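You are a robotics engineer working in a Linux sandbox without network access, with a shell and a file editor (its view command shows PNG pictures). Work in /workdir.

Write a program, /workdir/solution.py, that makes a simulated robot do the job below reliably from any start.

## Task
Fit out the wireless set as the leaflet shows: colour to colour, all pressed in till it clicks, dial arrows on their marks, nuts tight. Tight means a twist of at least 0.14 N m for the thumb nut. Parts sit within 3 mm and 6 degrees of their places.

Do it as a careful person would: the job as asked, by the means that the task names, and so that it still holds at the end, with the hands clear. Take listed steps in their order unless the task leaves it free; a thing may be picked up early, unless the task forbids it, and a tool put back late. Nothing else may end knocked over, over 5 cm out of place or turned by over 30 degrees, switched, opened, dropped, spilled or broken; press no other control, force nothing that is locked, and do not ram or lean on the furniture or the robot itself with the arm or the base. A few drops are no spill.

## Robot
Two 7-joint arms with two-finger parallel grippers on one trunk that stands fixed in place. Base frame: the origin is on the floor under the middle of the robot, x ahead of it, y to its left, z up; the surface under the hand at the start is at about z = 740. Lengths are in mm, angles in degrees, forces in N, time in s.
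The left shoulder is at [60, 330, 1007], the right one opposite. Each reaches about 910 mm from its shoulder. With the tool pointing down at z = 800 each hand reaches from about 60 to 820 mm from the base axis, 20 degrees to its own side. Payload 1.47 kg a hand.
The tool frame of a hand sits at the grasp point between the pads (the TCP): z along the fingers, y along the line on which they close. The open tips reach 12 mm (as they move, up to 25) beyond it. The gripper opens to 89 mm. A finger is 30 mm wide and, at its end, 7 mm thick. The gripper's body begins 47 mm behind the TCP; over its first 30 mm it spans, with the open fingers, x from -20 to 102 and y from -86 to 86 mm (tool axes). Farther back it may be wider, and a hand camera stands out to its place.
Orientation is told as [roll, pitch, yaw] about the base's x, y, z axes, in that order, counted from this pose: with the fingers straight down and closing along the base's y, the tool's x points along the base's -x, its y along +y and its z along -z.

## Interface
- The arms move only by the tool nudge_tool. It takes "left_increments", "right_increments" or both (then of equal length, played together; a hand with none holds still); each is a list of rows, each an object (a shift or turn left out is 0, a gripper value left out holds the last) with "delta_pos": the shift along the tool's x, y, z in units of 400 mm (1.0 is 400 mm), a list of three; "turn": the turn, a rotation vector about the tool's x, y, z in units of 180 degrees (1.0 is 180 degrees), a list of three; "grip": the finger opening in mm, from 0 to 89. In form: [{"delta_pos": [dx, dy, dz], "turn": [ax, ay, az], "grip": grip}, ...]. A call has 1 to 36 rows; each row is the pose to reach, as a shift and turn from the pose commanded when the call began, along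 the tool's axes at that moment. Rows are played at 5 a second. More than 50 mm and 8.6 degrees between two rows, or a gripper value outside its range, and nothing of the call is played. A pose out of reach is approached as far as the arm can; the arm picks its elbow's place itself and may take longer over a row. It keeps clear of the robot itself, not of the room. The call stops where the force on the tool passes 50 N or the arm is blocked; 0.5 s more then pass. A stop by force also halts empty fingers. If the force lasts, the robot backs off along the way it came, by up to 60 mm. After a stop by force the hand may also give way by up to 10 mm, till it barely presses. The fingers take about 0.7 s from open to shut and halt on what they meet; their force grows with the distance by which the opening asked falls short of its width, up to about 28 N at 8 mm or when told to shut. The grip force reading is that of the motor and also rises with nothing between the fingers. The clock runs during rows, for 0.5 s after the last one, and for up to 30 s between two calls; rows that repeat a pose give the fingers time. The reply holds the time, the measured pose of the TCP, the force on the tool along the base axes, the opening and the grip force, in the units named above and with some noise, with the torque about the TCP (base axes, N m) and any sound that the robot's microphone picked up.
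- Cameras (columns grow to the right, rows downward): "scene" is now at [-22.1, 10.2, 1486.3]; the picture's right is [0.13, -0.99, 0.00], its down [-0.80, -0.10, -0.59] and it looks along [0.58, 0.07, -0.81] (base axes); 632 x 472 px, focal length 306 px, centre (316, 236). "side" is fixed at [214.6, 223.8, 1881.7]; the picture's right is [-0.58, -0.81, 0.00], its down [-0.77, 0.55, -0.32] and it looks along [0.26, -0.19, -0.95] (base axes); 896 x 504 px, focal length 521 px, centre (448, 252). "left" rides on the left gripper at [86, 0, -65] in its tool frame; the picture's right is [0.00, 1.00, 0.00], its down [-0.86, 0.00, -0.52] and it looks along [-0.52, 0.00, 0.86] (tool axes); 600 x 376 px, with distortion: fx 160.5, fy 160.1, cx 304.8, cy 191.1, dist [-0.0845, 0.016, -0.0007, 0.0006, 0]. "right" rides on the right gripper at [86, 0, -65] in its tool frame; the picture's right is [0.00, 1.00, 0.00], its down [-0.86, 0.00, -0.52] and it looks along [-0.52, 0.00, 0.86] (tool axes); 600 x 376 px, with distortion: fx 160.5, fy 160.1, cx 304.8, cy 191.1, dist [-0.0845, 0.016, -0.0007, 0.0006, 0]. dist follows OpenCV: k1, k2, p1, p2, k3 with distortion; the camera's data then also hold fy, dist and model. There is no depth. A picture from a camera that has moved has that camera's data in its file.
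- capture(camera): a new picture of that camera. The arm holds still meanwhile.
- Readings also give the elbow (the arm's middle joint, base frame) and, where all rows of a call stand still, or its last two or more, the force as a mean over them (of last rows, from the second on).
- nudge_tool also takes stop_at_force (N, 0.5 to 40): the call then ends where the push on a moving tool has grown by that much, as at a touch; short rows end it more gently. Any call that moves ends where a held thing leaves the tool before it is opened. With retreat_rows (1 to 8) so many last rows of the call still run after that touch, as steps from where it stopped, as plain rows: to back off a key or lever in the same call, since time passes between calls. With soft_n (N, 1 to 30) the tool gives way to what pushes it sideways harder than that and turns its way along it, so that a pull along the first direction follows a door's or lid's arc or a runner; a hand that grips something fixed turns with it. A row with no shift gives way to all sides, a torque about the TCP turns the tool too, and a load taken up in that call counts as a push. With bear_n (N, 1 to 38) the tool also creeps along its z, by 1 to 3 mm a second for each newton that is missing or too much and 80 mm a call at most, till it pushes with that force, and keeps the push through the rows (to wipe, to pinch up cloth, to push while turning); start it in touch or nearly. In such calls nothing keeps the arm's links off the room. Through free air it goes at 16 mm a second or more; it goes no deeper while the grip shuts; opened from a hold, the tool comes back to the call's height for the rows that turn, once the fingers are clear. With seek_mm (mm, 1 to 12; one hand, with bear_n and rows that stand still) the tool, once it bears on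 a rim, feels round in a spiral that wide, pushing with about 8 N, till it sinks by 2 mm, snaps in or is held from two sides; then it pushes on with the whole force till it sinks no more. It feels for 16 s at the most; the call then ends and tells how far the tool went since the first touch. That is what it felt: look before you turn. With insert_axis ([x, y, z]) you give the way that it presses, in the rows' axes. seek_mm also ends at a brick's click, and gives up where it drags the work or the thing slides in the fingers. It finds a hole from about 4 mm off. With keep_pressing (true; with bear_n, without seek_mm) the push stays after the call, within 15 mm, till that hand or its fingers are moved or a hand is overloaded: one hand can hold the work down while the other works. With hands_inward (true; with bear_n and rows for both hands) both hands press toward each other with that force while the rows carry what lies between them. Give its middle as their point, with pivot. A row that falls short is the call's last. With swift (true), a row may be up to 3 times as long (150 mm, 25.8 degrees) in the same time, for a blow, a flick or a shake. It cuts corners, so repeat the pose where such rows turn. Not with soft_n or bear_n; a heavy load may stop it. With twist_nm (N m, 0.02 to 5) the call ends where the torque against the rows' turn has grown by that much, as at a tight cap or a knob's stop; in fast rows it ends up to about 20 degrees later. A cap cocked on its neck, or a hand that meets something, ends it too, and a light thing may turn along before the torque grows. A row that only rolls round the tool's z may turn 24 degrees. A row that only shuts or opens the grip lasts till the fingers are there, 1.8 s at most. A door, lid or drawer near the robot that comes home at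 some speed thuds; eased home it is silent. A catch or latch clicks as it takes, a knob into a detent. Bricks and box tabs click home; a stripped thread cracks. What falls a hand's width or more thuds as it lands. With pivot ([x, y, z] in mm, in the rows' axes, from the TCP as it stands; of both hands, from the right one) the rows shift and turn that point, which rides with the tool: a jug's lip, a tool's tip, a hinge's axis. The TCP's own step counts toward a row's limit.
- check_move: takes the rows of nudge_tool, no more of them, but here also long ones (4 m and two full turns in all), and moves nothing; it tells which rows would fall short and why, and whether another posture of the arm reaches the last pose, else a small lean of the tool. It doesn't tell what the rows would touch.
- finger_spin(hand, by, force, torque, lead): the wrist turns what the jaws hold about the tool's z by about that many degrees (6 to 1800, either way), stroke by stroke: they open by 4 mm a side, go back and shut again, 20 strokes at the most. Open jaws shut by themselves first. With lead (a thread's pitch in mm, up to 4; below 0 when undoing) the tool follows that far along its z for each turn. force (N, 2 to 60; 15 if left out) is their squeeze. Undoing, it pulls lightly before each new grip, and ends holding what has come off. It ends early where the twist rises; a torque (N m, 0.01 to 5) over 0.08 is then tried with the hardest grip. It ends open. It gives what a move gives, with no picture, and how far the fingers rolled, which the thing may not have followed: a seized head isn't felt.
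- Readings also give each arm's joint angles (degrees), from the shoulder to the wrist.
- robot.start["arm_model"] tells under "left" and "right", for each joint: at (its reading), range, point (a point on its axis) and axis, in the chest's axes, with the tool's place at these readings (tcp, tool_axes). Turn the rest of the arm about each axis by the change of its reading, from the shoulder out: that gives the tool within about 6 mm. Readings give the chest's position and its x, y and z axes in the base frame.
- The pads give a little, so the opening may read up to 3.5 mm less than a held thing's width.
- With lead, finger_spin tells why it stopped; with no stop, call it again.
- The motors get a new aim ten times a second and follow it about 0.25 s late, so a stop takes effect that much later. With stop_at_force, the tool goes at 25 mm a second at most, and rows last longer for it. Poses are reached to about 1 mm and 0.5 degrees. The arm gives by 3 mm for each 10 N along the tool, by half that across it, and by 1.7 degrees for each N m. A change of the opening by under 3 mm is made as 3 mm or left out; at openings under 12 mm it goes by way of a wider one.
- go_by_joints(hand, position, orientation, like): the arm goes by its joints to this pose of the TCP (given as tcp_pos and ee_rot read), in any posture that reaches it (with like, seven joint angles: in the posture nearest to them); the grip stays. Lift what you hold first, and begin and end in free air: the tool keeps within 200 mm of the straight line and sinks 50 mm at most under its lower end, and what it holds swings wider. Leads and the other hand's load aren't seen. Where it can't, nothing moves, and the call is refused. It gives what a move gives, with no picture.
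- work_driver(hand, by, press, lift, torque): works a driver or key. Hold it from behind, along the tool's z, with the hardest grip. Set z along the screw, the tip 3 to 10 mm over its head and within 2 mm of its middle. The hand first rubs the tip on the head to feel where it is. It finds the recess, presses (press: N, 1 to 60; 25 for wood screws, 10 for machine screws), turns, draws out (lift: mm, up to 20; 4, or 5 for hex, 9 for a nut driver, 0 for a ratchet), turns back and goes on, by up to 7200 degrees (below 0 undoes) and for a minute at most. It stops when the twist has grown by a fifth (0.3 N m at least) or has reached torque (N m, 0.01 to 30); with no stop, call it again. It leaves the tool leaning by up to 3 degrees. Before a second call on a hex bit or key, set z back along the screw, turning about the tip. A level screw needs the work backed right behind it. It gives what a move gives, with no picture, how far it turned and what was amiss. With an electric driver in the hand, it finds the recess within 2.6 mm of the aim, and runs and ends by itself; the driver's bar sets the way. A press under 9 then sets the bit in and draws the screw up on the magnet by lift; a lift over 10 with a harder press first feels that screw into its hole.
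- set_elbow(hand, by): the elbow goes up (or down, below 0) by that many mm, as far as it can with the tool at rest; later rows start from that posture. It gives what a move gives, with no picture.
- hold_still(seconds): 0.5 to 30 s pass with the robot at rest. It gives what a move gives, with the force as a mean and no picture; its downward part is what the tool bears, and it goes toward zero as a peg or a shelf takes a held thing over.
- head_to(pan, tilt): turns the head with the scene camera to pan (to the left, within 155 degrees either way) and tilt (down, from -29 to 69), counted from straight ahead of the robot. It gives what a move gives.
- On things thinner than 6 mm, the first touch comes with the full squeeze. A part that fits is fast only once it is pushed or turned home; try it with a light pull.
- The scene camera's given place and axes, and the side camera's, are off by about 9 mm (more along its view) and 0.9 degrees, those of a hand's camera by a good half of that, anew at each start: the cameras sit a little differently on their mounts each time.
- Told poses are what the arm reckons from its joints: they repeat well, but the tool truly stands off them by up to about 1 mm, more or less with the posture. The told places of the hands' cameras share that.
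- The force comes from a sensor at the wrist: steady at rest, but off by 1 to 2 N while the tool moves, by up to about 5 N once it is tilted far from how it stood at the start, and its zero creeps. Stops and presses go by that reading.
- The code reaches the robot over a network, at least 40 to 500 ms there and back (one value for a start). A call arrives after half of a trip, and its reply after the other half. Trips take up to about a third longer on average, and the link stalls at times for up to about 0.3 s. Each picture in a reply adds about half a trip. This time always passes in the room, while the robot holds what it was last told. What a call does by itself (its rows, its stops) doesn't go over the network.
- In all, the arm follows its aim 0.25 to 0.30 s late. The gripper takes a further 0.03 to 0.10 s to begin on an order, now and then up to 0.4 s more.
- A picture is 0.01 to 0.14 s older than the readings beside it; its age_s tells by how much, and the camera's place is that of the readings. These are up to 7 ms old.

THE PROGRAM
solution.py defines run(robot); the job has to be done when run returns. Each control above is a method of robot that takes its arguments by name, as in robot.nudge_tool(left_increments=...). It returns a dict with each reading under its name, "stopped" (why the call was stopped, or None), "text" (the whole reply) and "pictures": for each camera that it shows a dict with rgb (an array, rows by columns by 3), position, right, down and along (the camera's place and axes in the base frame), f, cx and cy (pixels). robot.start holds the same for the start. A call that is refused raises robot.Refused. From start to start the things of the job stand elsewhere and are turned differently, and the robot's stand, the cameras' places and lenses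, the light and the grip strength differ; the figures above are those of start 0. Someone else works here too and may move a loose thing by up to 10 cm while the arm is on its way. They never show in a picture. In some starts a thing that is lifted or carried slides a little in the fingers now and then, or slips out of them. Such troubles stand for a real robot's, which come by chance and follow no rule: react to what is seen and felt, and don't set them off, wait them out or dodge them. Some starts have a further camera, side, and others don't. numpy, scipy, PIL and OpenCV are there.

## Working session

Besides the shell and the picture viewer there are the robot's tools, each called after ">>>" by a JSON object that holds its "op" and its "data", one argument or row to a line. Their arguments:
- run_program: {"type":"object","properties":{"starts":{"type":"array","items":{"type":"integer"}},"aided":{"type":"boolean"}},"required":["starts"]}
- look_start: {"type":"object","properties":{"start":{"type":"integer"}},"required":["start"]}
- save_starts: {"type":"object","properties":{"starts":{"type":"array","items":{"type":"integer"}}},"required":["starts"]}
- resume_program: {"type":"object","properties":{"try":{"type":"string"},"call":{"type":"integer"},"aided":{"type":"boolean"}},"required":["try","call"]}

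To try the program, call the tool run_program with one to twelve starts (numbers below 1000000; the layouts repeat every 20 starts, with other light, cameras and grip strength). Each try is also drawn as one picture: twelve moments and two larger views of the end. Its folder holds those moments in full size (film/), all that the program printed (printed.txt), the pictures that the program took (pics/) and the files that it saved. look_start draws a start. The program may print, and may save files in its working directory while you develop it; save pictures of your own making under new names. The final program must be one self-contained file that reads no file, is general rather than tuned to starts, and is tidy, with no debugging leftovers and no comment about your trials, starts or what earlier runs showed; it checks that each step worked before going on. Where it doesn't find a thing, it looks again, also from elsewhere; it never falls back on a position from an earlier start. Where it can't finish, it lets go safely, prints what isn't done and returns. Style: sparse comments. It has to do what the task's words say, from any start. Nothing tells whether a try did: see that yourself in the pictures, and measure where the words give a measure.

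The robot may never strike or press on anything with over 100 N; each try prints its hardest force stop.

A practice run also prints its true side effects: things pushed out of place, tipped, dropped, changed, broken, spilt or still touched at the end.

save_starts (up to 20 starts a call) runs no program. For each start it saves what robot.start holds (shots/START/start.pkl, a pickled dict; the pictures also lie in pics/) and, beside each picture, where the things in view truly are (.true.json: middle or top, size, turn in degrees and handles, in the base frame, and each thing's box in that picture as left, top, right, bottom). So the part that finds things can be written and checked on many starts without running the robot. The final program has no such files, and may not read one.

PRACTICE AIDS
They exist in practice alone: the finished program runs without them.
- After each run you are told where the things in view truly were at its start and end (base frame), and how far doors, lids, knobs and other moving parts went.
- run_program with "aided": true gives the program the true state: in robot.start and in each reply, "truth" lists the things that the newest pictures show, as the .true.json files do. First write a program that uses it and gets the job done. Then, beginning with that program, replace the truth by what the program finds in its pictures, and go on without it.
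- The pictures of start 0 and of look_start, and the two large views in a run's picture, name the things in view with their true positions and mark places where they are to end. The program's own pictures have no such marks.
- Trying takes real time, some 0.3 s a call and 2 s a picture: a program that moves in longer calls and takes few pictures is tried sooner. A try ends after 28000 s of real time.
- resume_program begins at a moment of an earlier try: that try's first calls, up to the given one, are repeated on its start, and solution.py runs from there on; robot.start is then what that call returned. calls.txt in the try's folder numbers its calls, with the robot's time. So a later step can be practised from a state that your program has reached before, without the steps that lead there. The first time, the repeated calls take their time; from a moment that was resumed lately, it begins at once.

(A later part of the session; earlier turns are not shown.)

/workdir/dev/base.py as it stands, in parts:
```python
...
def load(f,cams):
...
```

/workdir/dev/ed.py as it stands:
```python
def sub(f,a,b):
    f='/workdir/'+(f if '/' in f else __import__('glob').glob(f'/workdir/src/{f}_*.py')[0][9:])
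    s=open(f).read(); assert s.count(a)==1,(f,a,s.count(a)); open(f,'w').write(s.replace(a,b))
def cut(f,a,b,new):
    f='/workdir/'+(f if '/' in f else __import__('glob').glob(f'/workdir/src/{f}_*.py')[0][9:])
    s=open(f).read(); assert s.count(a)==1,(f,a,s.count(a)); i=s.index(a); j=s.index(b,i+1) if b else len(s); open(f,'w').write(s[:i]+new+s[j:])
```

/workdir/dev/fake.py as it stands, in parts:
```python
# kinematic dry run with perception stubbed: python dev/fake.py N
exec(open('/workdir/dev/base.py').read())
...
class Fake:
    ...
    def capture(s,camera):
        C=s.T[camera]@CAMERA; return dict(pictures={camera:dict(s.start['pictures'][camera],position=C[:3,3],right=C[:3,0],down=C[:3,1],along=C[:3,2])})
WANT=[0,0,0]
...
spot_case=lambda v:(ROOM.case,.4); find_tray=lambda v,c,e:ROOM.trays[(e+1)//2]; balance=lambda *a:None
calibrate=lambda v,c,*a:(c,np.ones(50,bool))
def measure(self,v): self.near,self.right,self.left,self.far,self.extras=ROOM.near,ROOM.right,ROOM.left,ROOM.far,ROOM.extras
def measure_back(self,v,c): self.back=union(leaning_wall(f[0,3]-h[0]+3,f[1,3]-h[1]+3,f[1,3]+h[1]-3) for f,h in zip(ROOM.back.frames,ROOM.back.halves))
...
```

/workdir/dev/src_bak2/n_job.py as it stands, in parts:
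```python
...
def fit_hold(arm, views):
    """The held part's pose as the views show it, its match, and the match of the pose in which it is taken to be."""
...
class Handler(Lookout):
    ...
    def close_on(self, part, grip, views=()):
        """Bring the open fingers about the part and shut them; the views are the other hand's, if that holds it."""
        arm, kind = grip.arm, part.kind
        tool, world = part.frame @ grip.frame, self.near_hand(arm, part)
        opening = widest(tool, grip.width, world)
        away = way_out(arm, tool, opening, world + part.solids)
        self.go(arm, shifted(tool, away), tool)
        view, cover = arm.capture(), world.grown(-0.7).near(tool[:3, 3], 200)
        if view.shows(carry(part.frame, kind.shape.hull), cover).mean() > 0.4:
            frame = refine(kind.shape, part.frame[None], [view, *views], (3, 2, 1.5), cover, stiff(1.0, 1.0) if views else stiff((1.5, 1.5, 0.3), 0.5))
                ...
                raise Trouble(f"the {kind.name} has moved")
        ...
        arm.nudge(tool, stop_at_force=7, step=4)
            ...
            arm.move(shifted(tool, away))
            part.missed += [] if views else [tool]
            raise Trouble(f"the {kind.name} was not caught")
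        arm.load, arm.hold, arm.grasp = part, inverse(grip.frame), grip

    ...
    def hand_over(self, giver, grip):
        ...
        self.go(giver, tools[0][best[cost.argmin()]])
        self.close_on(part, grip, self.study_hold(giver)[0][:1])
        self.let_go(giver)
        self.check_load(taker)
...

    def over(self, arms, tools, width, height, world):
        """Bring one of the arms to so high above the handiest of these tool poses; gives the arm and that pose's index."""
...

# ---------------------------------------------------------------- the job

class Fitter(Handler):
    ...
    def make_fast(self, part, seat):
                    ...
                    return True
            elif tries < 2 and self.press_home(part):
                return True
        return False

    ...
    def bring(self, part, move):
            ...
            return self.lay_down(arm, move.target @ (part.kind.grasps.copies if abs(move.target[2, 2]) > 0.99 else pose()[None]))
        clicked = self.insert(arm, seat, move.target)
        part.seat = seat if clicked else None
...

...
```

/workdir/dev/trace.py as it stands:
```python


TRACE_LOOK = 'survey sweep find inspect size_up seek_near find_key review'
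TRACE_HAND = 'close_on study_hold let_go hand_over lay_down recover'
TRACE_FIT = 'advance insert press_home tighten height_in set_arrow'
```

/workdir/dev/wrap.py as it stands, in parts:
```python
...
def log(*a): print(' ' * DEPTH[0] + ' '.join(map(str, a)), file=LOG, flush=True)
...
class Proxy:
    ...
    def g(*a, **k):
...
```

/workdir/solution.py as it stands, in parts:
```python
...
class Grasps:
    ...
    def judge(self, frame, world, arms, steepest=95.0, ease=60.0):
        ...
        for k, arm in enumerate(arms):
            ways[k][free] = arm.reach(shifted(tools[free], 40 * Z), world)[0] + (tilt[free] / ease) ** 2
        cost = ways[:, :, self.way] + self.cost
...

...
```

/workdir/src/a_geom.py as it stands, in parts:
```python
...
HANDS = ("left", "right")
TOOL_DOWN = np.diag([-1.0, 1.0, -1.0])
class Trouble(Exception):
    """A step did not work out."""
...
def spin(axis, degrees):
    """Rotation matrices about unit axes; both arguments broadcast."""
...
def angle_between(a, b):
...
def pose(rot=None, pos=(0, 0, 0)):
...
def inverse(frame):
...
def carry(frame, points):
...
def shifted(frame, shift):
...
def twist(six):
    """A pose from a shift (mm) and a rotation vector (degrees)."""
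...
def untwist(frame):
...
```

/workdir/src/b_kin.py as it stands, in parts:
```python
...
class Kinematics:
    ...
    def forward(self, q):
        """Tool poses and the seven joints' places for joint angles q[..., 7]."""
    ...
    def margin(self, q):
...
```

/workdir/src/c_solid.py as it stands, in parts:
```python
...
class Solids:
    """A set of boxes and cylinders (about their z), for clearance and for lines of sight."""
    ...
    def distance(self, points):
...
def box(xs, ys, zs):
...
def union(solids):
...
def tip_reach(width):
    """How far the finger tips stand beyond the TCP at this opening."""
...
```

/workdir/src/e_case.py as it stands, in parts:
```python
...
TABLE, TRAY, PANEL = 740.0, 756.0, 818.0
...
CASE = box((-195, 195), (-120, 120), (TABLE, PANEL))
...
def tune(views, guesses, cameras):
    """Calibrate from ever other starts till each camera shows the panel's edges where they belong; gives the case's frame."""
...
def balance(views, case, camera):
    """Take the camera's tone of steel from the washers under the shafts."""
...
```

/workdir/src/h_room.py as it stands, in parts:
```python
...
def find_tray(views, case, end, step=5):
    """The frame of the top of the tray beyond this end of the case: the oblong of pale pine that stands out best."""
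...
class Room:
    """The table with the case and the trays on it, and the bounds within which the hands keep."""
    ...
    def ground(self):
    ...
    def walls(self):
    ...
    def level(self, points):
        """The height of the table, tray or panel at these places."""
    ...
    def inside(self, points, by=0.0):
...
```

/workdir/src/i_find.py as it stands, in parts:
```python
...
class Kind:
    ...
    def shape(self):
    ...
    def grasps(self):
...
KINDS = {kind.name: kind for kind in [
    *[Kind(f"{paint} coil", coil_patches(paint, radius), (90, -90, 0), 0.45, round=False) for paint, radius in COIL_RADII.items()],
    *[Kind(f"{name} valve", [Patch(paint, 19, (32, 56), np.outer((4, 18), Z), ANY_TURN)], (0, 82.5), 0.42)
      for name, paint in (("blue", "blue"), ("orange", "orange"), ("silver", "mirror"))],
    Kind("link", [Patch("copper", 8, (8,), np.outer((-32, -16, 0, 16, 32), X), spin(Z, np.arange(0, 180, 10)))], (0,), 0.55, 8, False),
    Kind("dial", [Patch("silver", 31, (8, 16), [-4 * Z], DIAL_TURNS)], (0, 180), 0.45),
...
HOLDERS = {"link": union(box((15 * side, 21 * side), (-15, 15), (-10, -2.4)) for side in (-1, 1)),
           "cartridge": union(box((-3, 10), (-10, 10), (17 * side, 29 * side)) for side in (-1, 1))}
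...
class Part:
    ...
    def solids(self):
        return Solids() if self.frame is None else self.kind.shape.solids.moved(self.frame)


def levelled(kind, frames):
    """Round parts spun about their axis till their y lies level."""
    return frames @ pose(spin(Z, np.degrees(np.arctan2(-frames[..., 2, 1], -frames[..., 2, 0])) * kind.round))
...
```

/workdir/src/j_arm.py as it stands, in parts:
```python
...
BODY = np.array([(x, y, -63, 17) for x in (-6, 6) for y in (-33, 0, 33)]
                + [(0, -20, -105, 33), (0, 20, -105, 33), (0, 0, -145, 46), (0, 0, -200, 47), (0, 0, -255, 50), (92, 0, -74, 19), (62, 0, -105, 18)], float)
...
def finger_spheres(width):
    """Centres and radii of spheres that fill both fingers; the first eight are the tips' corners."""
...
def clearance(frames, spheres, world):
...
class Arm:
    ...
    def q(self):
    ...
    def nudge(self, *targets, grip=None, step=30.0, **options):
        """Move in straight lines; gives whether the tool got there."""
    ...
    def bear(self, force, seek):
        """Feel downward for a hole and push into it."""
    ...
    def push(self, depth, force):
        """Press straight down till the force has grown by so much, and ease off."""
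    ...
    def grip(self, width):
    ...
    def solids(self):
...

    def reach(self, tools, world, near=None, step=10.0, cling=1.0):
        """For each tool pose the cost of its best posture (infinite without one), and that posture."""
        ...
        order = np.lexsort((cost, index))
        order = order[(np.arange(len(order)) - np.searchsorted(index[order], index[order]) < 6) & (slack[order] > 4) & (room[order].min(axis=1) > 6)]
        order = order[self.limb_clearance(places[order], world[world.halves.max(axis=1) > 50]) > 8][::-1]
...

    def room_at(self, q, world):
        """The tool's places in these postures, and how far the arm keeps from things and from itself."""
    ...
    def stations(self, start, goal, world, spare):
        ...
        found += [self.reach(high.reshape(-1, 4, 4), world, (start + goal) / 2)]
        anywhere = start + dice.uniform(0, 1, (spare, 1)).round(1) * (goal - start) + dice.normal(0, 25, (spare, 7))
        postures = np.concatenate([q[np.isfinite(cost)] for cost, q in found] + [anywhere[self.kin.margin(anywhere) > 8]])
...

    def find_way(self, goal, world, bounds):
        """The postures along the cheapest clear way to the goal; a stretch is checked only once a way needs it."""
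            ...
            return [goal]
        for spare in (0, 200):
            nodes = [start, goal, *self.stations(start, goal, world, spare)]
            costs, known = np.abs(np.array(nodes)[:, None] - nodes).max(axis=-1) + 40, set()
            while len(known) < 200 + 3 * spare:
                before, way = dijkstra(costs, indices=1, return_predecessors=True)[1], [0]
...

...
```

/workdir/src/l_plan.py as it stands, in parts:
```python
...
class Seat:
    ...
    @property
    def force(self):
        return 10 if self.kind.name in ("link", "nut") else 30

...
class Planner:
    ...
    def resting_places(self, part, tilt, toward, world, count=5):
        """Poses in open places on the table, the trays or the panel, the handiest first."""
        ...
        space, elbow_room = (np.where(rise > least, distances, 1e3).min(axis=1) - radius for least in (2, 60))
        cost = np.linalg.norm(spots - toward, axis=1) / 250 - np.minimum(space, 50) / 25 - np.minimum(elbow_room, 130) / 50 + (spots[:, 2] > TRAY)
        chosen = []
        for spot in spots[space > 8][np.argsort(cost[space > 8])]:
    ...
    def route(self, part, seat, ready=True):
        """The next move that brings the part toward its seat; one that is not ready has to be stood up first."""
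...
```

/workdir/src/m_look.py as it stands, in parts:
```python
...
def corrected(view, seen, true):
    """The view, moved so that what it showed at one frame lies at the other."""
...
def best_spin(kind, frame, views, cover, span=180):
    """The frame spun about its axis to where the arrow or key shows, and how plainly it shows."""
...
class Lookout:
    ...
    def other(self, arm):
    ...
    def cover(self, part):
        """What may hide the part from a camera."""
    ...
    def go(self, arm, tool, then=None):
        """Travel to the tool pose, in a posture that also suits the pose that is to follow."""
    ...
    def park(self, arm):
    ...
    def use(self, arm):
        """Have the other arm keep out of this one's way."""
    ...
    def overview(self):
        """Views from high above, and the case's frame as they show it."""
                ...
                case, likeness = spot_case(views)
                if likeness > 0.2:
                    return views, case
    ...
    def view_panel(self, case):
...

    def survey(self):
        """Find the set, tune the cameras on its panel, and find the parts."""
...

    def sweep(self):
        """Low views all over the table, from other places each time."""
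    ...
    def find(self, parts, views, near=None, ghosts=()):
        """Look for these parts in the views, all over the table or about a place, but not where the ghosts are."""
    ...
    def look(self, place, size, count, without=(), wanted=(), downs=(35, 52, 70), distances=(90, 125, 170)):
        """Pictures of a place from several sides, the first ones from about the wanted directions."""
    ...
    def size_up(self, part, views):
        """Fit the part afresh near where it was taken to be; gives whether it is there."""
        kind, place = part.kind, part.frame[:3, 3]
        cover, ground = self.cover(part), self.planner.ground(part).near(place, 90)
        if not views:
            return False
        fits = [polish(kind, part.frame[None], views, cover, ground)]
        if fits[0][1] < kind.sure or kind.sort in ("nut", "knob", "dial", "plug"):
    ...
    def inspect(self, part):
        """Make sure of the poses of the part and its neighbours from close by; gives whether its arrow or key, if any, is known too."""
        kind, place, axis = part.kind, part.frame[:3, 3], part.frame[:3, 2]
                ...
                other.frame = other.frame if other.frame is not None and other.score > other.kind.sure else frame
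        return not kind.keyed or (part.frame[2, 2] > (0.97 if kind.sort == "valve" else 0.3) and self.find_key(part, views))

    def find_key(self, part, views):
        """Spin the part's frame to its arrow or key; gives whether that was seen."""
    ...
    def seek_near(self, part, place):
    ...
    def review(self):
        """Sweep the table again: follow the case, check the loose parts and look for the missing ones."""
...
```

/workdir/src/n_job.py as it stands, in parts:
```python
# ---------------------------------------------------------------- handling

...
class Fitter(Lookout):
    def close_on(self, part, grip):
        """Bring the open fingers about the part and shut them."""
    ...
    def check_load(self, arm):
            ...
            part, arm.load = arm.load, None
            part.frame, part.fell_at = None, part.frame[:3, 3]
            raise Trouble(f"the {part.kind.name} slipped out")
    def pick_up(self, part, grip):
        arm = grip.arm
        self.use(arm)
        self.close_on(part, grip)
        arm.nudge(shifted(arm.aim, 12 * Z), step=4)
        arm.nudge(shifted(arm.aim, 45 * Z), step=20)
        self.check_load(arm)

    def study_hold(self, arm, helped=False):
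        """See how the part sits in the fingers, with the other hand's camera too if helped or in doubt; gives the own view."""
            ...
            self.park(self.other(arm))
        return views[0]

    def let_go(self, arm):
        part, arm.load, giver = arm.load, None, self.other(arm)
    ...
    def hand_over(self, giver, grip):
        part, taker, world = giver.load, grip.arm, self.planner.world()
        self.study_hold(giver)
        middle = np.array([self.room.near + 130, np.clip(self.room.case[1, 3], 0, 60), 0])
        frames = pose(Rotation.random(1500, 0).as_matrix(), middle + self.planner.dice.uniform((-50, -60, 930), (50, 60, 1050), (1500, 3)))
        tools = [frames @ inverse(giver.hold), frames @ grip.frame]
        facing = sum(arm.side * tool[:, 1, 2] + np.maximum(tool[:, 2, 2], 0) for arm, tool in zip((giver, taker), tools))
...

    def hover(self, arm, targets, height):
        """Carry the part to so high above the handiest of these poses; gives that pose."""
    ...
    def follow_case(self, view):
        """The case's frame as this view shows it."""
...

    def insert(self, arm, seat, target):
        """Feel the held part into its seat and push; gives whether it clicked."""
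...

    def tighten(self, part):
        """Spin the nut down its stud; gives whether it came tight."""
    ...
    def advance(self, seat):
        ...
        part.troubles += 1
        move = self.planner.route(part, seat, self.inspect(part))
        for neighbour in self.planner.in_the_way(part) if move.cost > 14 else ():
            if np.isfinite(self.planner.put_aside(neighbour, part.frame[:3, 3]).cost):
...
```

```bash
cd /workdir; cat > /tmp/e1.py <<'EOF'
exec(open('/workdir/dev/ed.py').read())
sub('m', "if likeness > 0.2:", "if likeness > 0.24 - 0.01 * len(views):")
cut('m', "    def survey(self):", "    def sweep(self):", '''    def tune_cameras(self, case):
        """Calibrate the hands' cameras on the panel; gives the case's frame."""
        views, guesses, cameras = [], [case], [arm.camera for arm in self.arms]
        for _ in range(2):
            views += self.view_panel(guesses[0])
            with suppress(Trouble):
                guesses = [spot_case(views)[0], case]
                case = tune(views, guesses, cameras)
                for camera in cameras:
                    balance(views, case, camera)
                return case
        raise Trouble("the panel was not recognised")

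    def survey(self):
        """Find the set and the parts; look closer at what is doubtful, and again for what is missing."""
        views, case = self.overview()
        room = self.room = Room(case)
        room.extras = box((0, 1500), (-1500, 1500), (0, 865))
        self.planner = Planner(room, self.arms, self.parts)
        room.case = self.tune_cameras(case)
        room.trays = np.array([find_tray(views, room.case, end) for end in (-1, 1)])
        low = self.sweep()
        room.measure(views + low)
        room.measure_back(views + low, Solids())
        self.find(self.parts, low)
        room.measure_back(views + low, union(part.solids for part in self.parts))
        for tries in range(3):
            for part in self.parts:
                if part.frame is not None and part.score < part.kind.sure * (1.15 if tries == 0 and "cream" in part.kind.name else 0.95):
                    with suppress(Trouble):
                        self.inspect(part)
            if tries == 2 or all(part.frame is not None for part in self.parts):
                break
            self.review()
        found = [part for part in self.parts if part.frame is not None]
        room.measure_back(views + low, union(part.solids for part in found))
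        room.holders = union(HOLDERS[part.kind.name].moved(levelled(part.kind, part.frame)) for part in found
                             if part.kind.name in HOLDERS and room.level(part.frame[:3, 3]) == TRAY)

''')
sub('m', '''"""Make sure of the poses of the part and its neighbours from close by; gives whether its arrow or key, if any, is known too."""''',
 '''"""Make sure of the poses of the part and its neighbours from close by; gives the views."""''')
sub('m', '''        return not kind.keyed or (part.frame[2, 2] > (0.97 if kind.sort == "valve" else 0.3) and self.find_key(part, views))
''', '''        return views
''')
sub('m', '''        kind, place = part.kind, part.frame[:3, 3]
        for _ in range(3):
''', '''        kind, place = part.kind, part.frame[:3, 3]
        if part.frame[2, 2] < (0.97 if kind.sort == "valve" else 0.3):
            return False
        for _ in range(3):
''')
sub('n', '''        move = self.planner.route(part, seat, self.inspect(part))
''', '''        views = self.inspect(part)
        move = self.planner.route(part, seat, not part.kind.keyed or self.find_key(part, views))
''')
sub('n', '''            part.missed += [] if views else [tool]
''', '')
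sub('n', '''        self.use(arm)
        self.close_on(part, grip)
        part.missed = []
''', '''        part.missed.append(part.frame @ grip.frame)
        self.use(arm)
        self.close_on(part, grip)
        part.missed = []
''')
cut('n', "    def study_hold(self", "    def let_go(", '''    def middle(self):
        return np.array([self.room.near + 130, np.clip(self.room.case[1, 3], 0, 60), 990])

    def views_of_load(self, arm):
        part = arm.load
        side = part.frame[:3, 0] if part.kind.sort == "valve" else -arm.tool[:3, 0]
        views = self.look(part.frame[:3, 3], part.kind.size, 2, wanted=[side + 0.4 * Z], downs=(5, 25, 45), distances=(85, 120, 160))
        self.park(self.other(arm))
        return views

    def study_hold(self, arm, helped=False):
        """Check how the part sits in the fingers, in doubt with the other hand's camera; gives the case's frame as this hand sees it."""
        self.check_load(arm)
        part, kind, views = arm.load, arm.load.kind, [arm.capture()]
        over_case = CASE.moved(self.room.case).distance(part.frame[:3, 3]) < 100
        case = self.follow_case(views)[0] if over_case else self.room.case
        frame, best, kept = fit_hold(arm, views)
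        moved = np.abs(untwist(inverse(part.frame) @ frame))
        if helped or best < 0.4 * kind.sure or (best > 1.15 * kept and (moved[:3].max() > 2.2 or moved[3:].max() > 6)):
            more = [corrected(view, self.follow_case([view])[0], case) if over_case else view for view in self.views_of_load(arm)]
            if len(more) < 2:
                tools = pose(spin(Z, np.arange(0, 360, 30)) @ arm.tool[:3, :3], self.middle())
                self.go(arm, tools[arm.reach(tools, self.world(arm), arm.q)[0].argmin()])
                self.check_load(arm)
                views, more = [arm.capture()], self.views_of_load(arm)
            views += more
            frame, best, _ = fit_hold(arm, views)
            if more and best > 0.6 * kind.sure:
                part.frame = frame
        if kind.keyed:
            frame, plainness = best_spin(kind, part.frame, views, self.cover(part), 25)
            part.frame = frame if plainness > 0.33 else part.frame
        arm.hold = inverse(arm.tool) @ part.frame
        return case

''')
sub('n', '''        middle = np.array([self.room.near + 130, np.clip(self.room.case[1, 3], 0, 60), 0])
        frames = pose(Rotation.random(1500, 0).as_matrix(), middle + self.planner.dice.uniform((-50, -60, 930), (50, 60, 1050), (1500, 3)))
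''', '''        frames = pose(Rotation.random(1500, 0).as_matrix(), self.middle() + self.planner.dice.uniform(-55, 55, (1500, 3)))
''')
sub('n', '''        self.close_on(part, grip, self.study_hold(giver)[0][:1])
''', '''        self.study_hold(giver)
        self.close_on(part, grip, [giver.capture()])
''')
cut('n', "    def hover(self", "# ----------------------------------------------------------------", '''    def hover(self, arm, targets, height, helped=False):
        """Carry the part to so high above the handiest of these poses, check on it there, and give that pose as this hand sees it."""
        case = None
        for _ in range(2):
            tools = targets @ inverse(arm.hold)
            pick = self.over([arm], tools, arm.width + 4, height + 15, self.planner.world())[1]
            arm.move(shifted(tools[pick], height * Z))
            case = self.study_hold(arm, helped or arm.load.kind.sort == "valve") if case is None else case
            if np.abs(untwist(inverse(shifted(targets[pick], height * Z)) @ arm.load.frame)).max() < 8:
                break
        return case @ inverse(self.room.case) @ targets[pick]

    def lay_down(self, arm, targets):
        part, target = arm.load, self.hover(arm, targets, 18)
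        tool = target @ inverse(arm.hold)
        arm.move(shifted(tool, 18 * Z))
        self.lower(arm, tool)
        part.frame = target

    def lower(self, arm, tool):
        """Feel the load down onto the ground, which it should meet near this pose, and let go."""
        arm.nudge(shifted(tool, 6 * Z), stop_at_force=4, step=4)
        if not arm.stopped:
            arm.nudge(shifted(tool, -6 * Z), stop_at_force=3, step=1.2)
        self.check_load(arm)
        self.let_go(arm)

    def get_rid_of(self, arm):
        """Lay the load down in the open: as it rests if that can be done, else in any way."""
        part, world = arm.load, self.planner.world()
        rests = [tilt for tilt in part.kind.rests if tilt != 46]
        for tilts, count in ((rests, 2), (rests, 8), ((60, 120), 4), ((30, 150), 4), ((0, 180), 8)):
            places = [rest @ part.kind.grasps.copies for tilt in tilts for rest in self.planner.resting_places(part, tilt, part.frame[:3, 3], world, count)]
            with suppress(Trouble):
                if arm.load and places:
                    self.lay_down(arm, np.concatenate(places))
                    if tilts is not rests:
                        part.frame, part.fell_at = None, part.frame[:3, 3]
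        if arm.load:
            for _ in range(3):
                arm.nudge(shifted(arm.aim, -100 * Z), stop_at_force=4, step=4)
                if arm.stopped:
                    break
            self.let_go(arm)
            part.frame, part.fell_at = None, part.frame[:3, 3]

    def recover(self):
        """Put down whatever is held, and look for whatever fell."""
        for arm in self.arms:
            with suppress(Trouble):
                self.check_load(arm)
                if arm.load and self.other(arm).load:
                    self.let_go(arm)
                if arm.load:
                    self.get_rid_of(arm)
        for part in self.parts:
            if part.fell_at is not None:
                place, part.fell_at = part.fell_at, None
                self.seek_near(part, place)


''') if False else None
s=open('/workdir/src/n_job.py').read()
i=s.index("    def hover(self"); j=s.index("# ---------------------------------------------------------------- the job")
s=s[:i]+'''    def hover(self, arm, targets, height, helped=False):
        """Carry the part to so high above the handiest of these poses and check on it; gives that pose as this hand sees it."""
        case = None
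        for _ in range(2):
            tools = targets @ inverse(arm.hold)
            pick = self.over([arm], tools, arm.width + 4, height + 15, self.planner.world())[1]
            arm.move(shifted(tools[pick], height * Z))
            case = self.study_hold(arm, helped or arm.load.kind.sort == "valve") if case is None else case
            if np.abs(untwist(inverse(shifted(targets[pick], height * Z)) @ arm.load.frame)).max() < 8:
                break
        return case @ inverse(self.room.case) @ targets[pick]

    def lay_down(self, arm, targets):
        part, target = arm.load, self.hover(arm, targets, 18)
        tool = target @ inverse(arm.hold)
        arm.move(shifted(tool, 18 * Z))
        arm.nudge(shifted(tool, 6 * Z), stop_at_force=4, step=4)
        if not arm.stopped:
            arm.nudge(shifted(tool, -6 * Z), stop_at_force=3, step=1.2)
        self.check_load(arm)
        self.let_go(arm)
        part.frame = target

    def get_rid_of(self, arm):
        """Lay the load down in the open: as it rests if that can be done, else in any way."""
        part, world = arm.load, self.planner.world()
        rests = [tilt for tilt in part.kind.rests if tilt != 46]
        for tilts, count in ((rests, 2), (rests, 8), ((60, 120), 4), ((30, 150), 4), ((0, 180), 8)):
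            places = [rest @ part.kind.grasps.copies for tilt in tilts
                      for rest in self.planner.resting_places(part, tilt, part.frame[:3, 3], world, count)]
            with suppress(Trouble):
                if places:
                    self.lay_down(arm, np.concatenate(places))
                    return None if tilts is rests else part.fall()
            if not arm.load:
                return
        for _ in range(3):
            arm.nudge(shifted(arm.aim, -100 * Z), stop_at_force=4, step=4)
            if arm.stopped:
                break
        self.let_go(arm)
        part.fall()

    def recover(self):
        """Put down whatever is held, and look for whatever fell."""
        for arm in self.arms:
            with suppress(Trouble):
                self.check_load(arm)
                if arm.load and self.other(arm).load:
                    self.let_go(arm)
                if arm.load:
                    self.get_rid_of(arm)
        for part in self.parts:
            if part.fell_at is not None:
                place, part.fell_at = part.fell_at, None
                self.seek_near(part, place)


'''+s[j:]
open('/workdir/src/n_job.py','w').write(s)
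sub('n', "part.frame, part.fell_at = None, part.frame[:3, 3]", "part.fall()")
sub('i', '''        return Solids() if self.frame is None else self.kind.shape.solids.moved(self.frame)
''', '''        return Solids() if self.frame is None else self.kind.shape.solids.moved(self.frame)

    def fall(self):
        self.frame, self.fell_at = None, self.frame[:3, 3]
''')
cut('n', "    def insert(self", "    def tighten(", '''    def insert(self, arm, seat, targets):
        """Feel the held part into its seat and push; gives whether it clicked."""
        part, kind, clicks = arm.load, seat.kind, arm.clicks
        trials = [(0, 0)] * 2 + {"valve": [(0, 9), (0, -9)], "cartridge": [(1.6, 0), (-1.6, 0), (0, 0)]}.get(kind.sort, [(0, 0)])
        for trial, (slide, turn) in enumerate(trials):
            if not (slide or turn):
                target = self.hover(arm, targets, seat.entry + 12, trial > 0)
            home = target @ twist([0, 0, slide, 0, 0, turn])
            tool = home @ inverse(arm.hold)
            arm.move(shifted(tool, (seat.entry + 12) * Z), shifted(tool, (seat.entry + 3) * Z), step=6)
            arm.bear(12 if seat.snaps else 10, 3 + min(trial, 2))
            self.check_load(arm)
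            off = part.frame[:3, 3] - home[:3, 3]
            entered = -6 < off[2] < seat.snug and np.linalg.norm(off[:2]) < 6
            if entered and seat.snaps and arm.clicks == clicks:
                arm.push(off[2] + 27, 35)
                self.check_load(arm)
            if arm.clicks > clicks or (entered and (kind.name != "cartridge" or trial + 1 == len(trials))):
                return arm.clicks > clicks
            arm.move(shifted(arm.tool, (seat.entry + 12 + tool[2, 3] - arm.tool[2, 3]) * Z), step=6)
        raise Trouble(f"the {kind.name} did not go in")

    def stand_over(self, place, width, part, leans=(0,)):
        """Bring the handier hand, pointing down at this opening, above the place; gives the arm and its pose with the tips there."""
        rots = (spin(Z, np.arange(0, 360, 15))[:, None] @ spin(Y, np.array(leans)) @ TOOL_DOWN).reshape(-1, 3, 3)
        tools = pose(rots, place - tip_reach(width) * rots[:, :, 2])
        arm, pick = self.over(self.arms, tools, width, 50, self.planner.ground(part) + self.room.walls())
        arm.move(arm.aim, shifted(tools[pick], 30 * Z), grip=width, step=5)
        return arm, tools[pick]

    def press_home(self, part):
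        """Press on the part's top with shut fingers; gives whether it clicked."""
        top = np.r_[part.frame[:2, 3], carry(part.frame, part.kind.shape.hull)[:, 2].max()]
        try:
            arm, tool = self.stand_over(top, 0, part)
        except Trouble:
            arm, tool = self.stand_over(top, 0, part, (-24, -12, 12, 24))
        clicks = arm.clicks
        arm.move(shifted(tool, 8 * Z))
        arm.push(48, 40)
        arm.move(shifted(tool, 40 * Z))
        return arm.clicks > clicks

''')
sub('n', '''            elif tries < 2 and self.press_home(part):
                return True
        return False''', '''            elif (height < 1.5 if tries == 2 else self.press_home(part)):
                return True
        return False''')
sub('n', "clicked = self.insert(arm, seat, move.target)", "clicked = self.insert(arm, seat, move.target[None] if part.kind.keyed else move.target @ part.kind.grasps.copies)")
sub('l', '''    def force(self):
        return 10 if self.kind.name in ("link", "nut") else 38''', '''    def snaps(self):
        return self.kind.name not in ("link", "nut")''')
sub('l', "- np.minimum(elbow_room, 130) / 50 + (spots[:, 2] > TRAY)", "- np.minimum(elbow_room, 130) / 50\n        cost += 1.0 * (spots[:, 2] > TRAY) + 0.5 * (spots[:, 2] < TRAY) + np.where(room.inside(spots, 70), 0, 1)")
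sub('dev/fake.py', "calibrate=lambda v,c,*a:(c,np.ones(50,bool))", "calibrate=lambda v,c,*a:(c,np.ones(50,bool)); tune=lambda v,g,c:g[0]")
EOF
python /tmp/e1.py && export OMP_NUM_THREADS=1 && (timeout 560 python dev/fake.py 1 & timeout 560 python dev/fake.py 13; wait); for n in 1 13; do tail -2 /tmp/fake$n/log.txt; grep -c . /tmp/fake$n/log.txt; grep "~\|FAKE" /tmp/fake$n/log.txt | sed 's/^ *//' | cut -c1-40 | sort | uniq -c; done
```

```text
ure(self); v.n = STATE['n']; VIEWS[v.n] = (self.hand, v.tool, self.width)
  File "/workdir/src/j_arm.py", line 67, in capture
    self.listen(reply)
    ~~~~~~~~~~~^^^^^^^
  File "/workdir/src/j_arm.py", line 63, in listen
    self.state["clicks"] += any(line.startswith("heard") and ("snap" in line or "click" in line) for line in reply["text"].splitlines())
                                                                                                             ~~~~~^^^^^^^^
KeyError: 'text'

ure(self); v.n = STATE['n']; VIEWS[v.n] = (self.hand, v.tool, self.width)
  File "/workdir/src/j_arm.py", line 67, in capture
    self.listen(reply)
    ~~~~~~~~~~~^^^^^^^
  File "/workdir/src/j_arm.py", line 63, in listen
    self.state["clicks"] += any(line.startswith("heard") and ("snap" in line or "click" in line) for line in reply["text"].splitlines())
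                                                                                                             ~~~~~^^^^^^^^
KeyError: 'text'


 END 17:39:41 cpu 0 rss 101 t 1.7860943889131238
31
      1 ~~~~^^^^^^^^^^^^^^
      1 ~~~~~^^^^^^^^
      2 ~~~~~~~~~~~^^
      1 ~~~~~~~~~~~^^^^^^^
      1 ~~~~~~~~~~~~~^^
      1 ~~~~~~~~~~~~~~~~~~~~~^^^^^^^

 END 17:39:41 cpu 0 rss 101 t 1.9120536209144645
31
      1 ~~~~^^^^^^^^^^^^^^
      1 ~~~~~^^^^^^^^
      2 ~~~~~~~~~~~^^
      1 ~~~~~~~~~~~^^^^^^^
      1 ~~~~~~~~~~~~~^^
      1 ~~~~~~~~~~~~~~~~~~~~~^^^^^^^
```

```bash
cd /workdir; sed -i "s/return dict(pictures={camera:/return dict(text='',pictures={camera:/" dev/fake.py; export OMP_NUM_THREADS=1 && (timeout 560 python dev/fake.py 1 & timeout 560 python dev/fake.py 13; wait); for n in 1 13; do tail -1 /tmp/fake$n/log.txt; grep -c . /tmp/fake$n/log.txt; grep "~ \|FAKE" /tmp/fake$n/log.txt | sed 's/^ *//' | cut -c1-40 | sort | uniq -c; done
```

```text
Not done: cartridge
Not done: silver valve
Not done: silver valve
END 17:41:04 cpu 76 rss 175 t 2458.106715779829
1776
      3 FAKE UNREACHED [ 547.1  -91.7 1074.9] z[
      2 FAKE UNREACHED [366.3  75.2 948.4] z[ 28
      2 FAKE UNREACHED [407.2 447.3 790.5] z[  3
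      4 FAKE UNREACHED [469.4 175.4 887.6] z[   
     56 ~ no clear way
      1 ~ the right arm did not get there
      1 ~ the silver valve was not where it had 
      5 ~ there is no room for the hand
END 17:40:33 cpu 44 rss 178 t 2098.755589826657
1574
      3 FAKE UNREACHED [ 582.7 -266.2 1078.7] z[
      1 ~ out of reach
      1 ~ the right arm did not get there
      3 ~ there is no room for the hand
```

```bash
cd /workdir; grep -n "~ no clear" /tmp/fake1/log.txt | head -3; n=$(grep -n "~ no clear" /tmp/fake1/log.txt | head -1 | cut -d: -f1); sed -n "$((n-22)),$((n+2))p" /tmp/fake1/log.txt | cut -c1-190; grep -n "no room" /tmp/fake13/log.txt; n=$(grep -n "~ there is no" /tmp/fake13/log.txt | head -1 | cut -d: -f1); sed -n "$((n-8)),$((n+6))p" /tmp/fake13/log.txt | cut -c1-190
```

```text
919:   ~ no clear way
925:  ~ no clear way
926:  ~ no clear way
 > close_on <silver valve [483.9 605.3 759.1] z[-92  38  13] x158 s=0.60 > grip left w44 [-7.3  0.  27.3] z[ 71   0 -71] x180
  #676 go_by l t=1377 [440.5 623.2 999.8] [  0.  37. 158.] F [0. 0. 0.] g 89.0    0s
  #677 go_by l t=1378 [440.5 623.2 809.8] [ -0.  38. 158.] F [0. 0. 0.] g 89.0    0s
  #679 nudge l t=1379 [450.1 619.2 789.8] [ -0.  38. 158.] F [0. 0. 0.] g 63.5    0s
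  #680 nudge l t=1381 [459.7 615.2 769.9] [ -0.  38. 158.] F [0. 0. 0.] g 63.5 {'stop_at_force': 7}   0s
  #681 nudge l t=1382 [459.7 615.2 769.9] [ -0.  38. 158.] F [0. 0. 0.] g 42.5    0s
 < close_on  cpu 0.1
 #682 nudge l t=1383 [459.7 615.2 781.9] [ -0.  38. 158.] F [0. 0. 0.] g 42.5    0s
 #683 nudge l t=1384 [459.7 615.2 824.9] [ -0.  38. 158.] F [0. 0. 0.] g 42.5    0s
 > lay_down left <silver valve [483.9 605.3 814.1] z[-92  38  13] x158 s=0.60 > arr(24, 4, 4)
  #684 go_by l t=1386 [ 430.  360. 1080.] [ -0.  -0. 135.] F [0. 0. 0.] g 42.5    0s
  #685 go_by l t=1388 [485.2 472.3 864.3] [ -0. -45. 120.] F [0. 0. 0.] g 42.5    0s
  #686 nudge l t=1389 [485.2 472.3 849.3] [ -0. -45. 120.] F [0. 0. 0.] g 42.5    0s
  > study_hold left <silver valve [481.6 478.6 822. ] z[  0   0 100] x120 s=0.60 > True
   > fit_hold left <silver valve [481.6 478.6 822. ] z[  0   0 100] x120 s=0.60 > [v687]
   < fit_hold [[481.6 478.6 822. ] z[  0   0 100] x120 0.60 0.60] cpu 0.0
   #688 go_by r t=1392 [154.4 -84.8 793.8] [ -3. -20. -48.] F [ 0.2 -0.1 -0.1] g 89.0    0s
   #689 go_by r t=1395 [376.8 331.6 921.4] [ -0. -54.  65.] F [ 0.2 -0.1 -0.1] g 89.0    0s
   #690 go_by r t=1397 [344.3 467.8 871.3] [  0. -54.  65.] F [ 0.2 -0.1 -0.1] g 89.0    0s
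   #692 go_by r t=1398 [304.1 418.9 837.5] [ -0. -49.  73.] F [ 0.2 -0.1 -0.1] g 89.0    0s
   #693 go_by r t=1400 [376.8 331.6 871.4] [ -0. -54.  65.] F [ 0.2 -0.1 -0.1] g 89.0    0s
   #694 go_by r t=1402 [394.  428.1 843.5] [  0. -39.  30.] F [ 0.2 -0.1 -0.1] g 89.0    0s
   ~ no clear way
  ! study_hold TROUBLE no clear way
 ! lay_down TROUBLE no clear way
292:  ~ there is no room for the hand
293: ! insert TROUBLE there is no room for the hand
294:! advance TROUBLE there is no room for the hand
297:  ~ there is no room for the hand
298: ! lay_down TROUBLE there is no room for the hand
300:  ~ there is no room for the hand
301: ! lay_down TROUBLE there is no room for the hand
  #241 go_by r t=621 [ 525.7 -288.   827. ] [  0.  -0. -93.] F [0.  0.  0.1] g 89.0    0s
  #243 nudge r t=622 [ 525.7 -288.   804.5] [  0.  -0. -93.] F [0.  0.  0.1] g 32.2    0s
  #244 nudge r t=624 [ 525.7 -288.   782. ] [  0.  -0. -93.] F [0.  0.  0.1] g 32.2 {'stop_at_force': 7}   0s
  #245 nudge r t=624 [ 525.7 -288.   782. ] [  0.  -0. -93.] F [0.  0.  0.1] g 11.2    0s
 < close_on  cpu 0.1
 #246 nudge r t=626 [ 525.7 -288.   794. ] [  0.  -0. -93.] F [0.  0.  0.1] g 11.2    0s
 #247 nudge r t=627 [ 525.7 -288.   837. ] [  0.  -0. -93.] F [0.  0.  0.1] g 11.2    0s
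 > insert right <cartridge [ 525.7 -288.   821.1] z[  5 100   0] x-3 s=0.60 > seat cartridge arr(24, 4, 4)
  ~ there is no room for the hand
 ! insert TROUBLE there is no room for the hand
! advance TROUBLE there is no room for the hand
> recover
 > lay_down right <cartridge [ 525.7 -288.   821.1] z[  5 100   0] x-3 s=0.60 > arr(192, 4, 4)
  ~ there is no room for the hand
 ! lay_down TROUBLE there is no room for the hand
```

```bash
cd /workdir; cat > /tmp/t.py <<'EOF'
exec(open('/workdir/dev/base.py').read())
d=pickle.load(open('/tmp/fake13/events.pkl','rb')); e=[e for e in d['events'] if e['name']=='insert' and 'trouble' in e][0]
r=d['room']; room=Room(r['case'],r['trays']); room.__dict__.update({k:(Solids(*v) if k in('extras','back','holders') else v) for k,v in r.items()})
class R: start=d['start']
st=dict(R.start,clicks=0); arms=[Arm(R,h,st) for h in HANDS]
parts=[Part(KINDS[k],f,sc,True if s else None) for _,k,f,sc,s in e['parts'] if k!='cartridge']; P=Planner(room,arms,parts); w=P.world()
hold=e['args'][0][4]; tools=e['args'][2]@inverse(hold); print(hold)
path=shifted(tools[:,None],np.outer(np.linspace(0,42,4),Z))
print(angle_between(tools[:,:3,2],-Z).round()); print(clearance(path,finger_spheres(15.2),w).min(1)); print(clearance(path,BODY,w).min(1).round()); print(arms[1].reach(tools,w)[0])
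m=[x for x in d['events'] if x['name']=='route'][3]['result']; print(m[1],m[2],m[3])
EOF
python /tmp/t.py
```

```text
[[ 0.   -0.    1.    0.  ]
 [ 0.   -1.    0.   -0.  ]
 [ 1.    0.   -0.   15.92]
 [ 0.    0.    0.    1.  ]]
[  0.  15.  30.  45.  60.  75.  90. 105. 120. 135. 150. 165. 180. 165. 150. 135. 120. 105.  90.  75.  60.  45.  30.  15.]
[  0.94  -2.53  -5.15  -6.73  -7.17 -21.99 -39.6  -45.42 -48.49 -46.61 -46.81 -48.19 -49.94 -48.19 -46.81 -46.61 -48.49 -45.42 -39.6  -21.99  -7.17  -6.73  -5.15  -2.53]
[ 52.  44.  27.   8. -19. -42. -41. -53. -77. -72. -69. -71. -75. -71. -69. -72. -67. -53. -40. -18. -11.   9.  30.  50.]
[3.05  inf  inf  inf  inf  inf  inf  inf  inf  inf  inf  inf  inf  inf  inf  inf  inf 1.91 1.31 1.02 0.89 0.68 0.5  0.58]
5.4770715768214275 [('grip', 'right', array([[  0.  ,   0.  ,   1.  , -15.92],
       [ -0.  ,  -1.  ,   0.  ,  -0.  ],
       [  1.  ,   0.  ,  -0.  ,   0.  ],
       [  0.  ,   0.  ,   0.  ,   1.  ]]), np.float64(12.2))] [[  0.    -1.    -0.08 626.67]
 [  0.    -0.08   1.    97.41]
 [ -1.    -0.    -0.   828.  ]
 [  0.     0.     0.     1.  ]]
```

```bash
cd /workdir; cat > /tmp/e1.py <<'EOF'
exec(open('/workdir/dev/ed.py').read())
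sub('j', "def reach(self, tools, world, near=None, step=10.0, cling=1.0):", "def reach(self, tools, world, near=None, step=10.0, cling=1.0, spare=4.0):")
sub('j', "(slack[order] > 4)", "(slack[order] > spare)")
sub('k', "arm.reach(shifted(tools[free], 40 * Z), world)[0]", "arm.reach(shifted(tools[free], 45 * Z), world, spare=12)[0]")
cut('j', "        anywhere = start +", "    def find_way", '''        anywhere = np.linspace(start, goal, spare) + dice.normal(0, 25, (spare, 7))
        anywhere = anywhere[(self.kin.margin(anywhere) > 8) & np.all(self.kin.forward(anywhere)[0][:, ::2, 3][:, :2] > (230, 900), axis=1)]
        postures = np.concatenate([q[np.isfinite(cost)] for cost, q in found] + [anywhere])
        points, gap = self.room_at(postures, world)
        return postures[(gap > 20) & (points[:, 2] < 1250)]

''')
sub('j', "self.kin.forward(anywhere)[0][:, ::2, 3][:, :2] > (230, 900)", "self.kin.forward(anywhere)[0][:, (0, 2), 3] > (230, 900)")
sub('j', "for spare in (0, 200):", "for spare in (0, 400):")
sub('j', "while len(known) < 200 + 3 * spare:", "while len(known) < 200 + spare:")
sub('n', '''            more = [corrected(view, self.follow_case([view])[0], case) if over_case else view for view in self.views_of_load(arm)]
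''', '''            more = self.views_of_load(arm) if arm.side * part.frame[1, 3] < 200 else []
            more = [corrected(view, self.follow_case([view])[0], case) if over_case else view for view in more]
''')
EOF
python /tmp/e1.py; cat > fakeall.sh <<'EOF'
export OMP_NUM_THREADS=1
cd /workdir; echo $@ | tr ' ' '\n' | xargs -P2 -I{} sh -c 'python dev/fake.py {} > /tmp/fake{}.out 2>&1'
for n in $@; do echo "$n $(tail -1 /tmp/fake$n/log.txt | cut -d' ' -f3-9) | $(cat /tmp/fake$n.out | tr '\n' ' ' | sed 's/Not done: //g' | cut -c1-300) | $(grep -h "~ \|FAKE" /tmp/fake$n/log.txt | sed 's/^ *//; s/UNREACHED.*//; s/~ //' | cut -c1-34 | sort | uniq -c | tr -s ' ' | tr '\n' ';')"; done
EOF
timeout 570 bash fakeall.sh 1 13 3 8 9 18 2 6
```

```text
1 cpu 49 rss 184 t 1851.0249501878357 |  |  6 FAKE ;
13 cpu 46 rss 181 t 1840.1913512713054 |  |  1 out of reach;
3 cpu 45 rss 183 t 1850.6176261512126 |  |  5 FAKE ; 1 out of reach; 1 the right arm did not get there;
8 cpu 44 rss 185 t 1790.4934933001568 |  |  3 FAKE ; 1 the right arm did not get there;
9 cpu 53 rss 186 t 2348.000165130575 | cream coil  |  2 out of reach; 20 the cream coil can't be taken;
18 cpu 51 rss 184 t 1849.9498409397947 |  |  1 out of reach;
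2 cpu 284 rss 179 t 1611.619491929408 | Gave up: no clear way blue valve silver valve orange valve  |  7 FAKE ; 366 no clear way; 5 there is no room for the hand;
6 cpu 46 rss 194 t 1819.1777023711115 |  |  2 FAKE ; 1 no clear way;
```

```bash
cd /workdir; n=$(grep -n "~ no clear" /tmp/fake2/log.txt | head -1 | cut -d: -f1); sed -n "$((n-14)),$((n+2))p" /tmp/fake2/log.txt | cut -c1-170; grep -h -B2 -A2 FAKE /tmp/fake3/log.txt /tmp/fake8/log.txt /tmp/fake6/log.txt | cut -c1-150 | head -50
```

```text
  #823 go_by l t=1574 [ 430.  360. 1080.] [  0.   0. 180.] F [ 0.  -0.1  0. ] g 42.5    0s
  #824 go_by l t=1576 [409.8 142.5 942.5] [  0.  -0. 149.] F [ 0.  -0.1  0. ] g 42.5    0s
  #825 nudge l t=1577 [409.8 142.5 927.5] [  0.  -0. 149.] F [ 0.  -0.1  0. ] g 42.5    0s
  > study_hold left <blue valve [409.8 142.5 896. ] z[  0   0 100] x-6 s=0.60 > True
   > fit_hold left <blue valve [409.8 142.5 896. ] z[  0   0 100] x-6 s=0.60 > [v826]
   < fit_hold [[409.8 142.5 896. ] z[  0   0 100] x-6 0.60 0.60] cpu 0.0
   #827 go_by r t=1579 [ 600.6 -308.2 1148.5] [-31.   2.  68.] F [-0.1  0.   0. ] g 89.0    0s
   #828 go_by r t=1581 [375.2  73.6 963.5] [ -4. -37.  84.] F [-0.1  0.   0. ] g 89.0    0s
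   #829 go_by r t=1583 [376.9  85.5 941.8] [ -0. -54.  60.] F [-0.1  0.   0. ] g 89.0    0s
   #831 go_by r t=1585 [360.8  70.5 986.6] [  3. -68.  58.] F [-0.1  0.   0. ] g 89.0    0s
   #832 go_by r t=1587 [376.1 -56.1 965.4] [ 42. -53. -15.] F [-0.1  0.   0. ] g 89.0    0s
   #833 go_by r t=1589 [244.4  76.1 935.7] [ 42.  23. -10.] F [-0.1  0.   0. ] g 89.0    0s
   #834 go_by r t=1590 [246.8 121.3 830.4] [ 22. -13.   7.] F [-0.1  0.   0. ] g 89.0    0s
   #835 go_by r t=1592 [285.5 201.7 945.3] [  0. -54.  35.] F [-0.1  0.   0. ] g 89.0    0s
   ~ no clear way
  ! study_hold TROUBLE no clear way
 ! insert TROUBLE no clear way
   #477 nudge l t=1021 [537.9  97.7 946.2] [  64.    7. -161.] F [ 0.1  0.  -0.2] g 28.0    0s
   #478 nudge l t=1022 [537.8 106.7 950.6] [  64.    7. -161.] F [ 0.1  0.  -0.2] g 28.0    0s
   FAKE UNREACHED [537.7 115.6 955.1] z[ 35 -83 -43] x19 78.18550422566464
   #479 nudge l t=1023 [537.8 106.7 950.6] [  64.    7. -161.] F [ 0.1  0.  -0.2] g 28.0    0s
   FAKE UNREACHED [537.7 113.8 954.2] z[ 35 -83 -43] x19 71.05931397888352
   #480 nudge l t=1025 [537.8 106.7 950.6] [  64.    7. -161.] F [ 0.1  0.  -0.2] g 28.0    0s
  < let_go  left cpu 0.0
--
   #833 go_by l t=1604 [ 665.2  189.  1037.5] [   0.   -0. -167.] F [ 0.1  0.  -0.2] g 42.5    0s
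   #834 go_by l t=1606 [532.5  60.  990. ] [ -0.   0. 163.] F [ 0.1  0.  -0.2] g 42.5    0s
   FAKE UNREACHED [ 242.1  178.7 1006.5] z[-37  84 -39] x-149 73.08709889013947
   STRAYED [ 45.  -2.  10. 131.  90.  52. 129.] [-23. -34.   0. 121.   0.  93.  38.]
   #836 go_by r t=1609 [ 330. -440. 1130.] [ -0.  -0. 120.] F [ 0.1 -0.1  0.3] g 89.0    0s
   FAKE UNREACHED [ 242.1  178.7 1006.5] z[-37  84 -39] x-149 73.08709889013947
   STRAYED [ 45.  -2.  10. 131.  90.  52. 129.] [-23. -34.   0. 121.   0.  93.  38.]
   #837 go_by r t=1612 [ 330. -440. 1130.] [ -0.  -0. 120.] F [ 0.1 -0.1  0.3] g 89.0    0s
   FAKE UNREACHED [ 242.1  178.7 1006.5] z[-37  84 -39] x-149 73.08709889013947
   STRAYED [ 45.  -2.  10. 131.  90.  52. 129.] [-23. -34.   0. 121.   0.  93.  38.]
   #838 go_by r t=1615 [ 330. -440. 1130.] [ -0.  -0. 120.] F [ 0.1 -0.1  0.3] g 89.0    0s
--
 < find  [<link [ 401.3 -290.6  766.4] z[  0   0 100] x91 s=0.80 > <nut [631.8 410.8 763.5] z[  0   0 100] x0 s=0.78 > <nut [413.7 175.8 747.5] z[  0 
 > inspect <cream coil [ 641.  -224.6  797.5] z[  0   0 100] x90 s=0.51 >
  FAKE UNREACHED [ 645.5 -370.9  986. ] z[ 76 -19 -63] x-39 41.99820742354744
  STRAYED [-36.   4.  27. 125. -90.   5. 108.] [ -67.  -22.   29.  149. -150.  -42.  120.]
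  #101 go_by r t=124 [ 308.3 -416.7  891.7] [ -0.  15. 180.] F [0. 0. 0.] g 88.8    0s
  FAKE UNREACHED [ 645.5 -370.9  986. ] z[ 76 -19 -63] x-39 41.99820742354744
  STRAYED [-36.   4.  27. 125. -90.   5. 108.] [ -67.  -22.   29.  149. -150.  -42.  120.]
  #102 go_by r t=126 [ 308.3 -416.7  891.7] [ -0.  15. 180.] F [0. 0. 0.] g 88.8    0s
  FAKE UNREACHED [ 645.5 -370.9  986. ] z[ 76 -19 -63] x-39 41.99820742354744
  STRAYED [-36.   4.  27. 125. -90.   5. 108.] [ -67.  -22.   29.  149. -150.  -42.  120.]
  #103 go_by r t=128 [ 308.3 -416.7  891.7] [ -0.  15. 180.] F [0. 0. 0.] g 88.8    0s
--
  #216 nudge l t=457 [488.9 251.5 860.8] [ -0.  -0. 180.] F [0.1 0.  0. ] g 32.0 {'stop_at_force': 8}   0s
  #217 finge l t=597 [488.9 251.5 856.8] [ -0.  -0. 180.] F [0.1 0.  0. ] g 32.0 {'by': 1800} torque  0s
  FAKE UNREACHED [488.9 251.5 883.8] z[   0    0 -100] x-0 41.710766765497056
  #218 nudge l t=599 [488.9 251.5 874.8] [ -0.  -0. 180.] F [0.1 0.  0. ] g 32.0    0s
  FAKE UNREACHED [488.9 251.5 883.8] z[   0    0 -100] x-0 41.710766765497056
  #219 nudge l t=600 [488.9 251.5 874.8] [ -0.  -0. 180.] F [0.1 0.  0. ] g 32.0    0s
 < tighten True cpu 0.1
```

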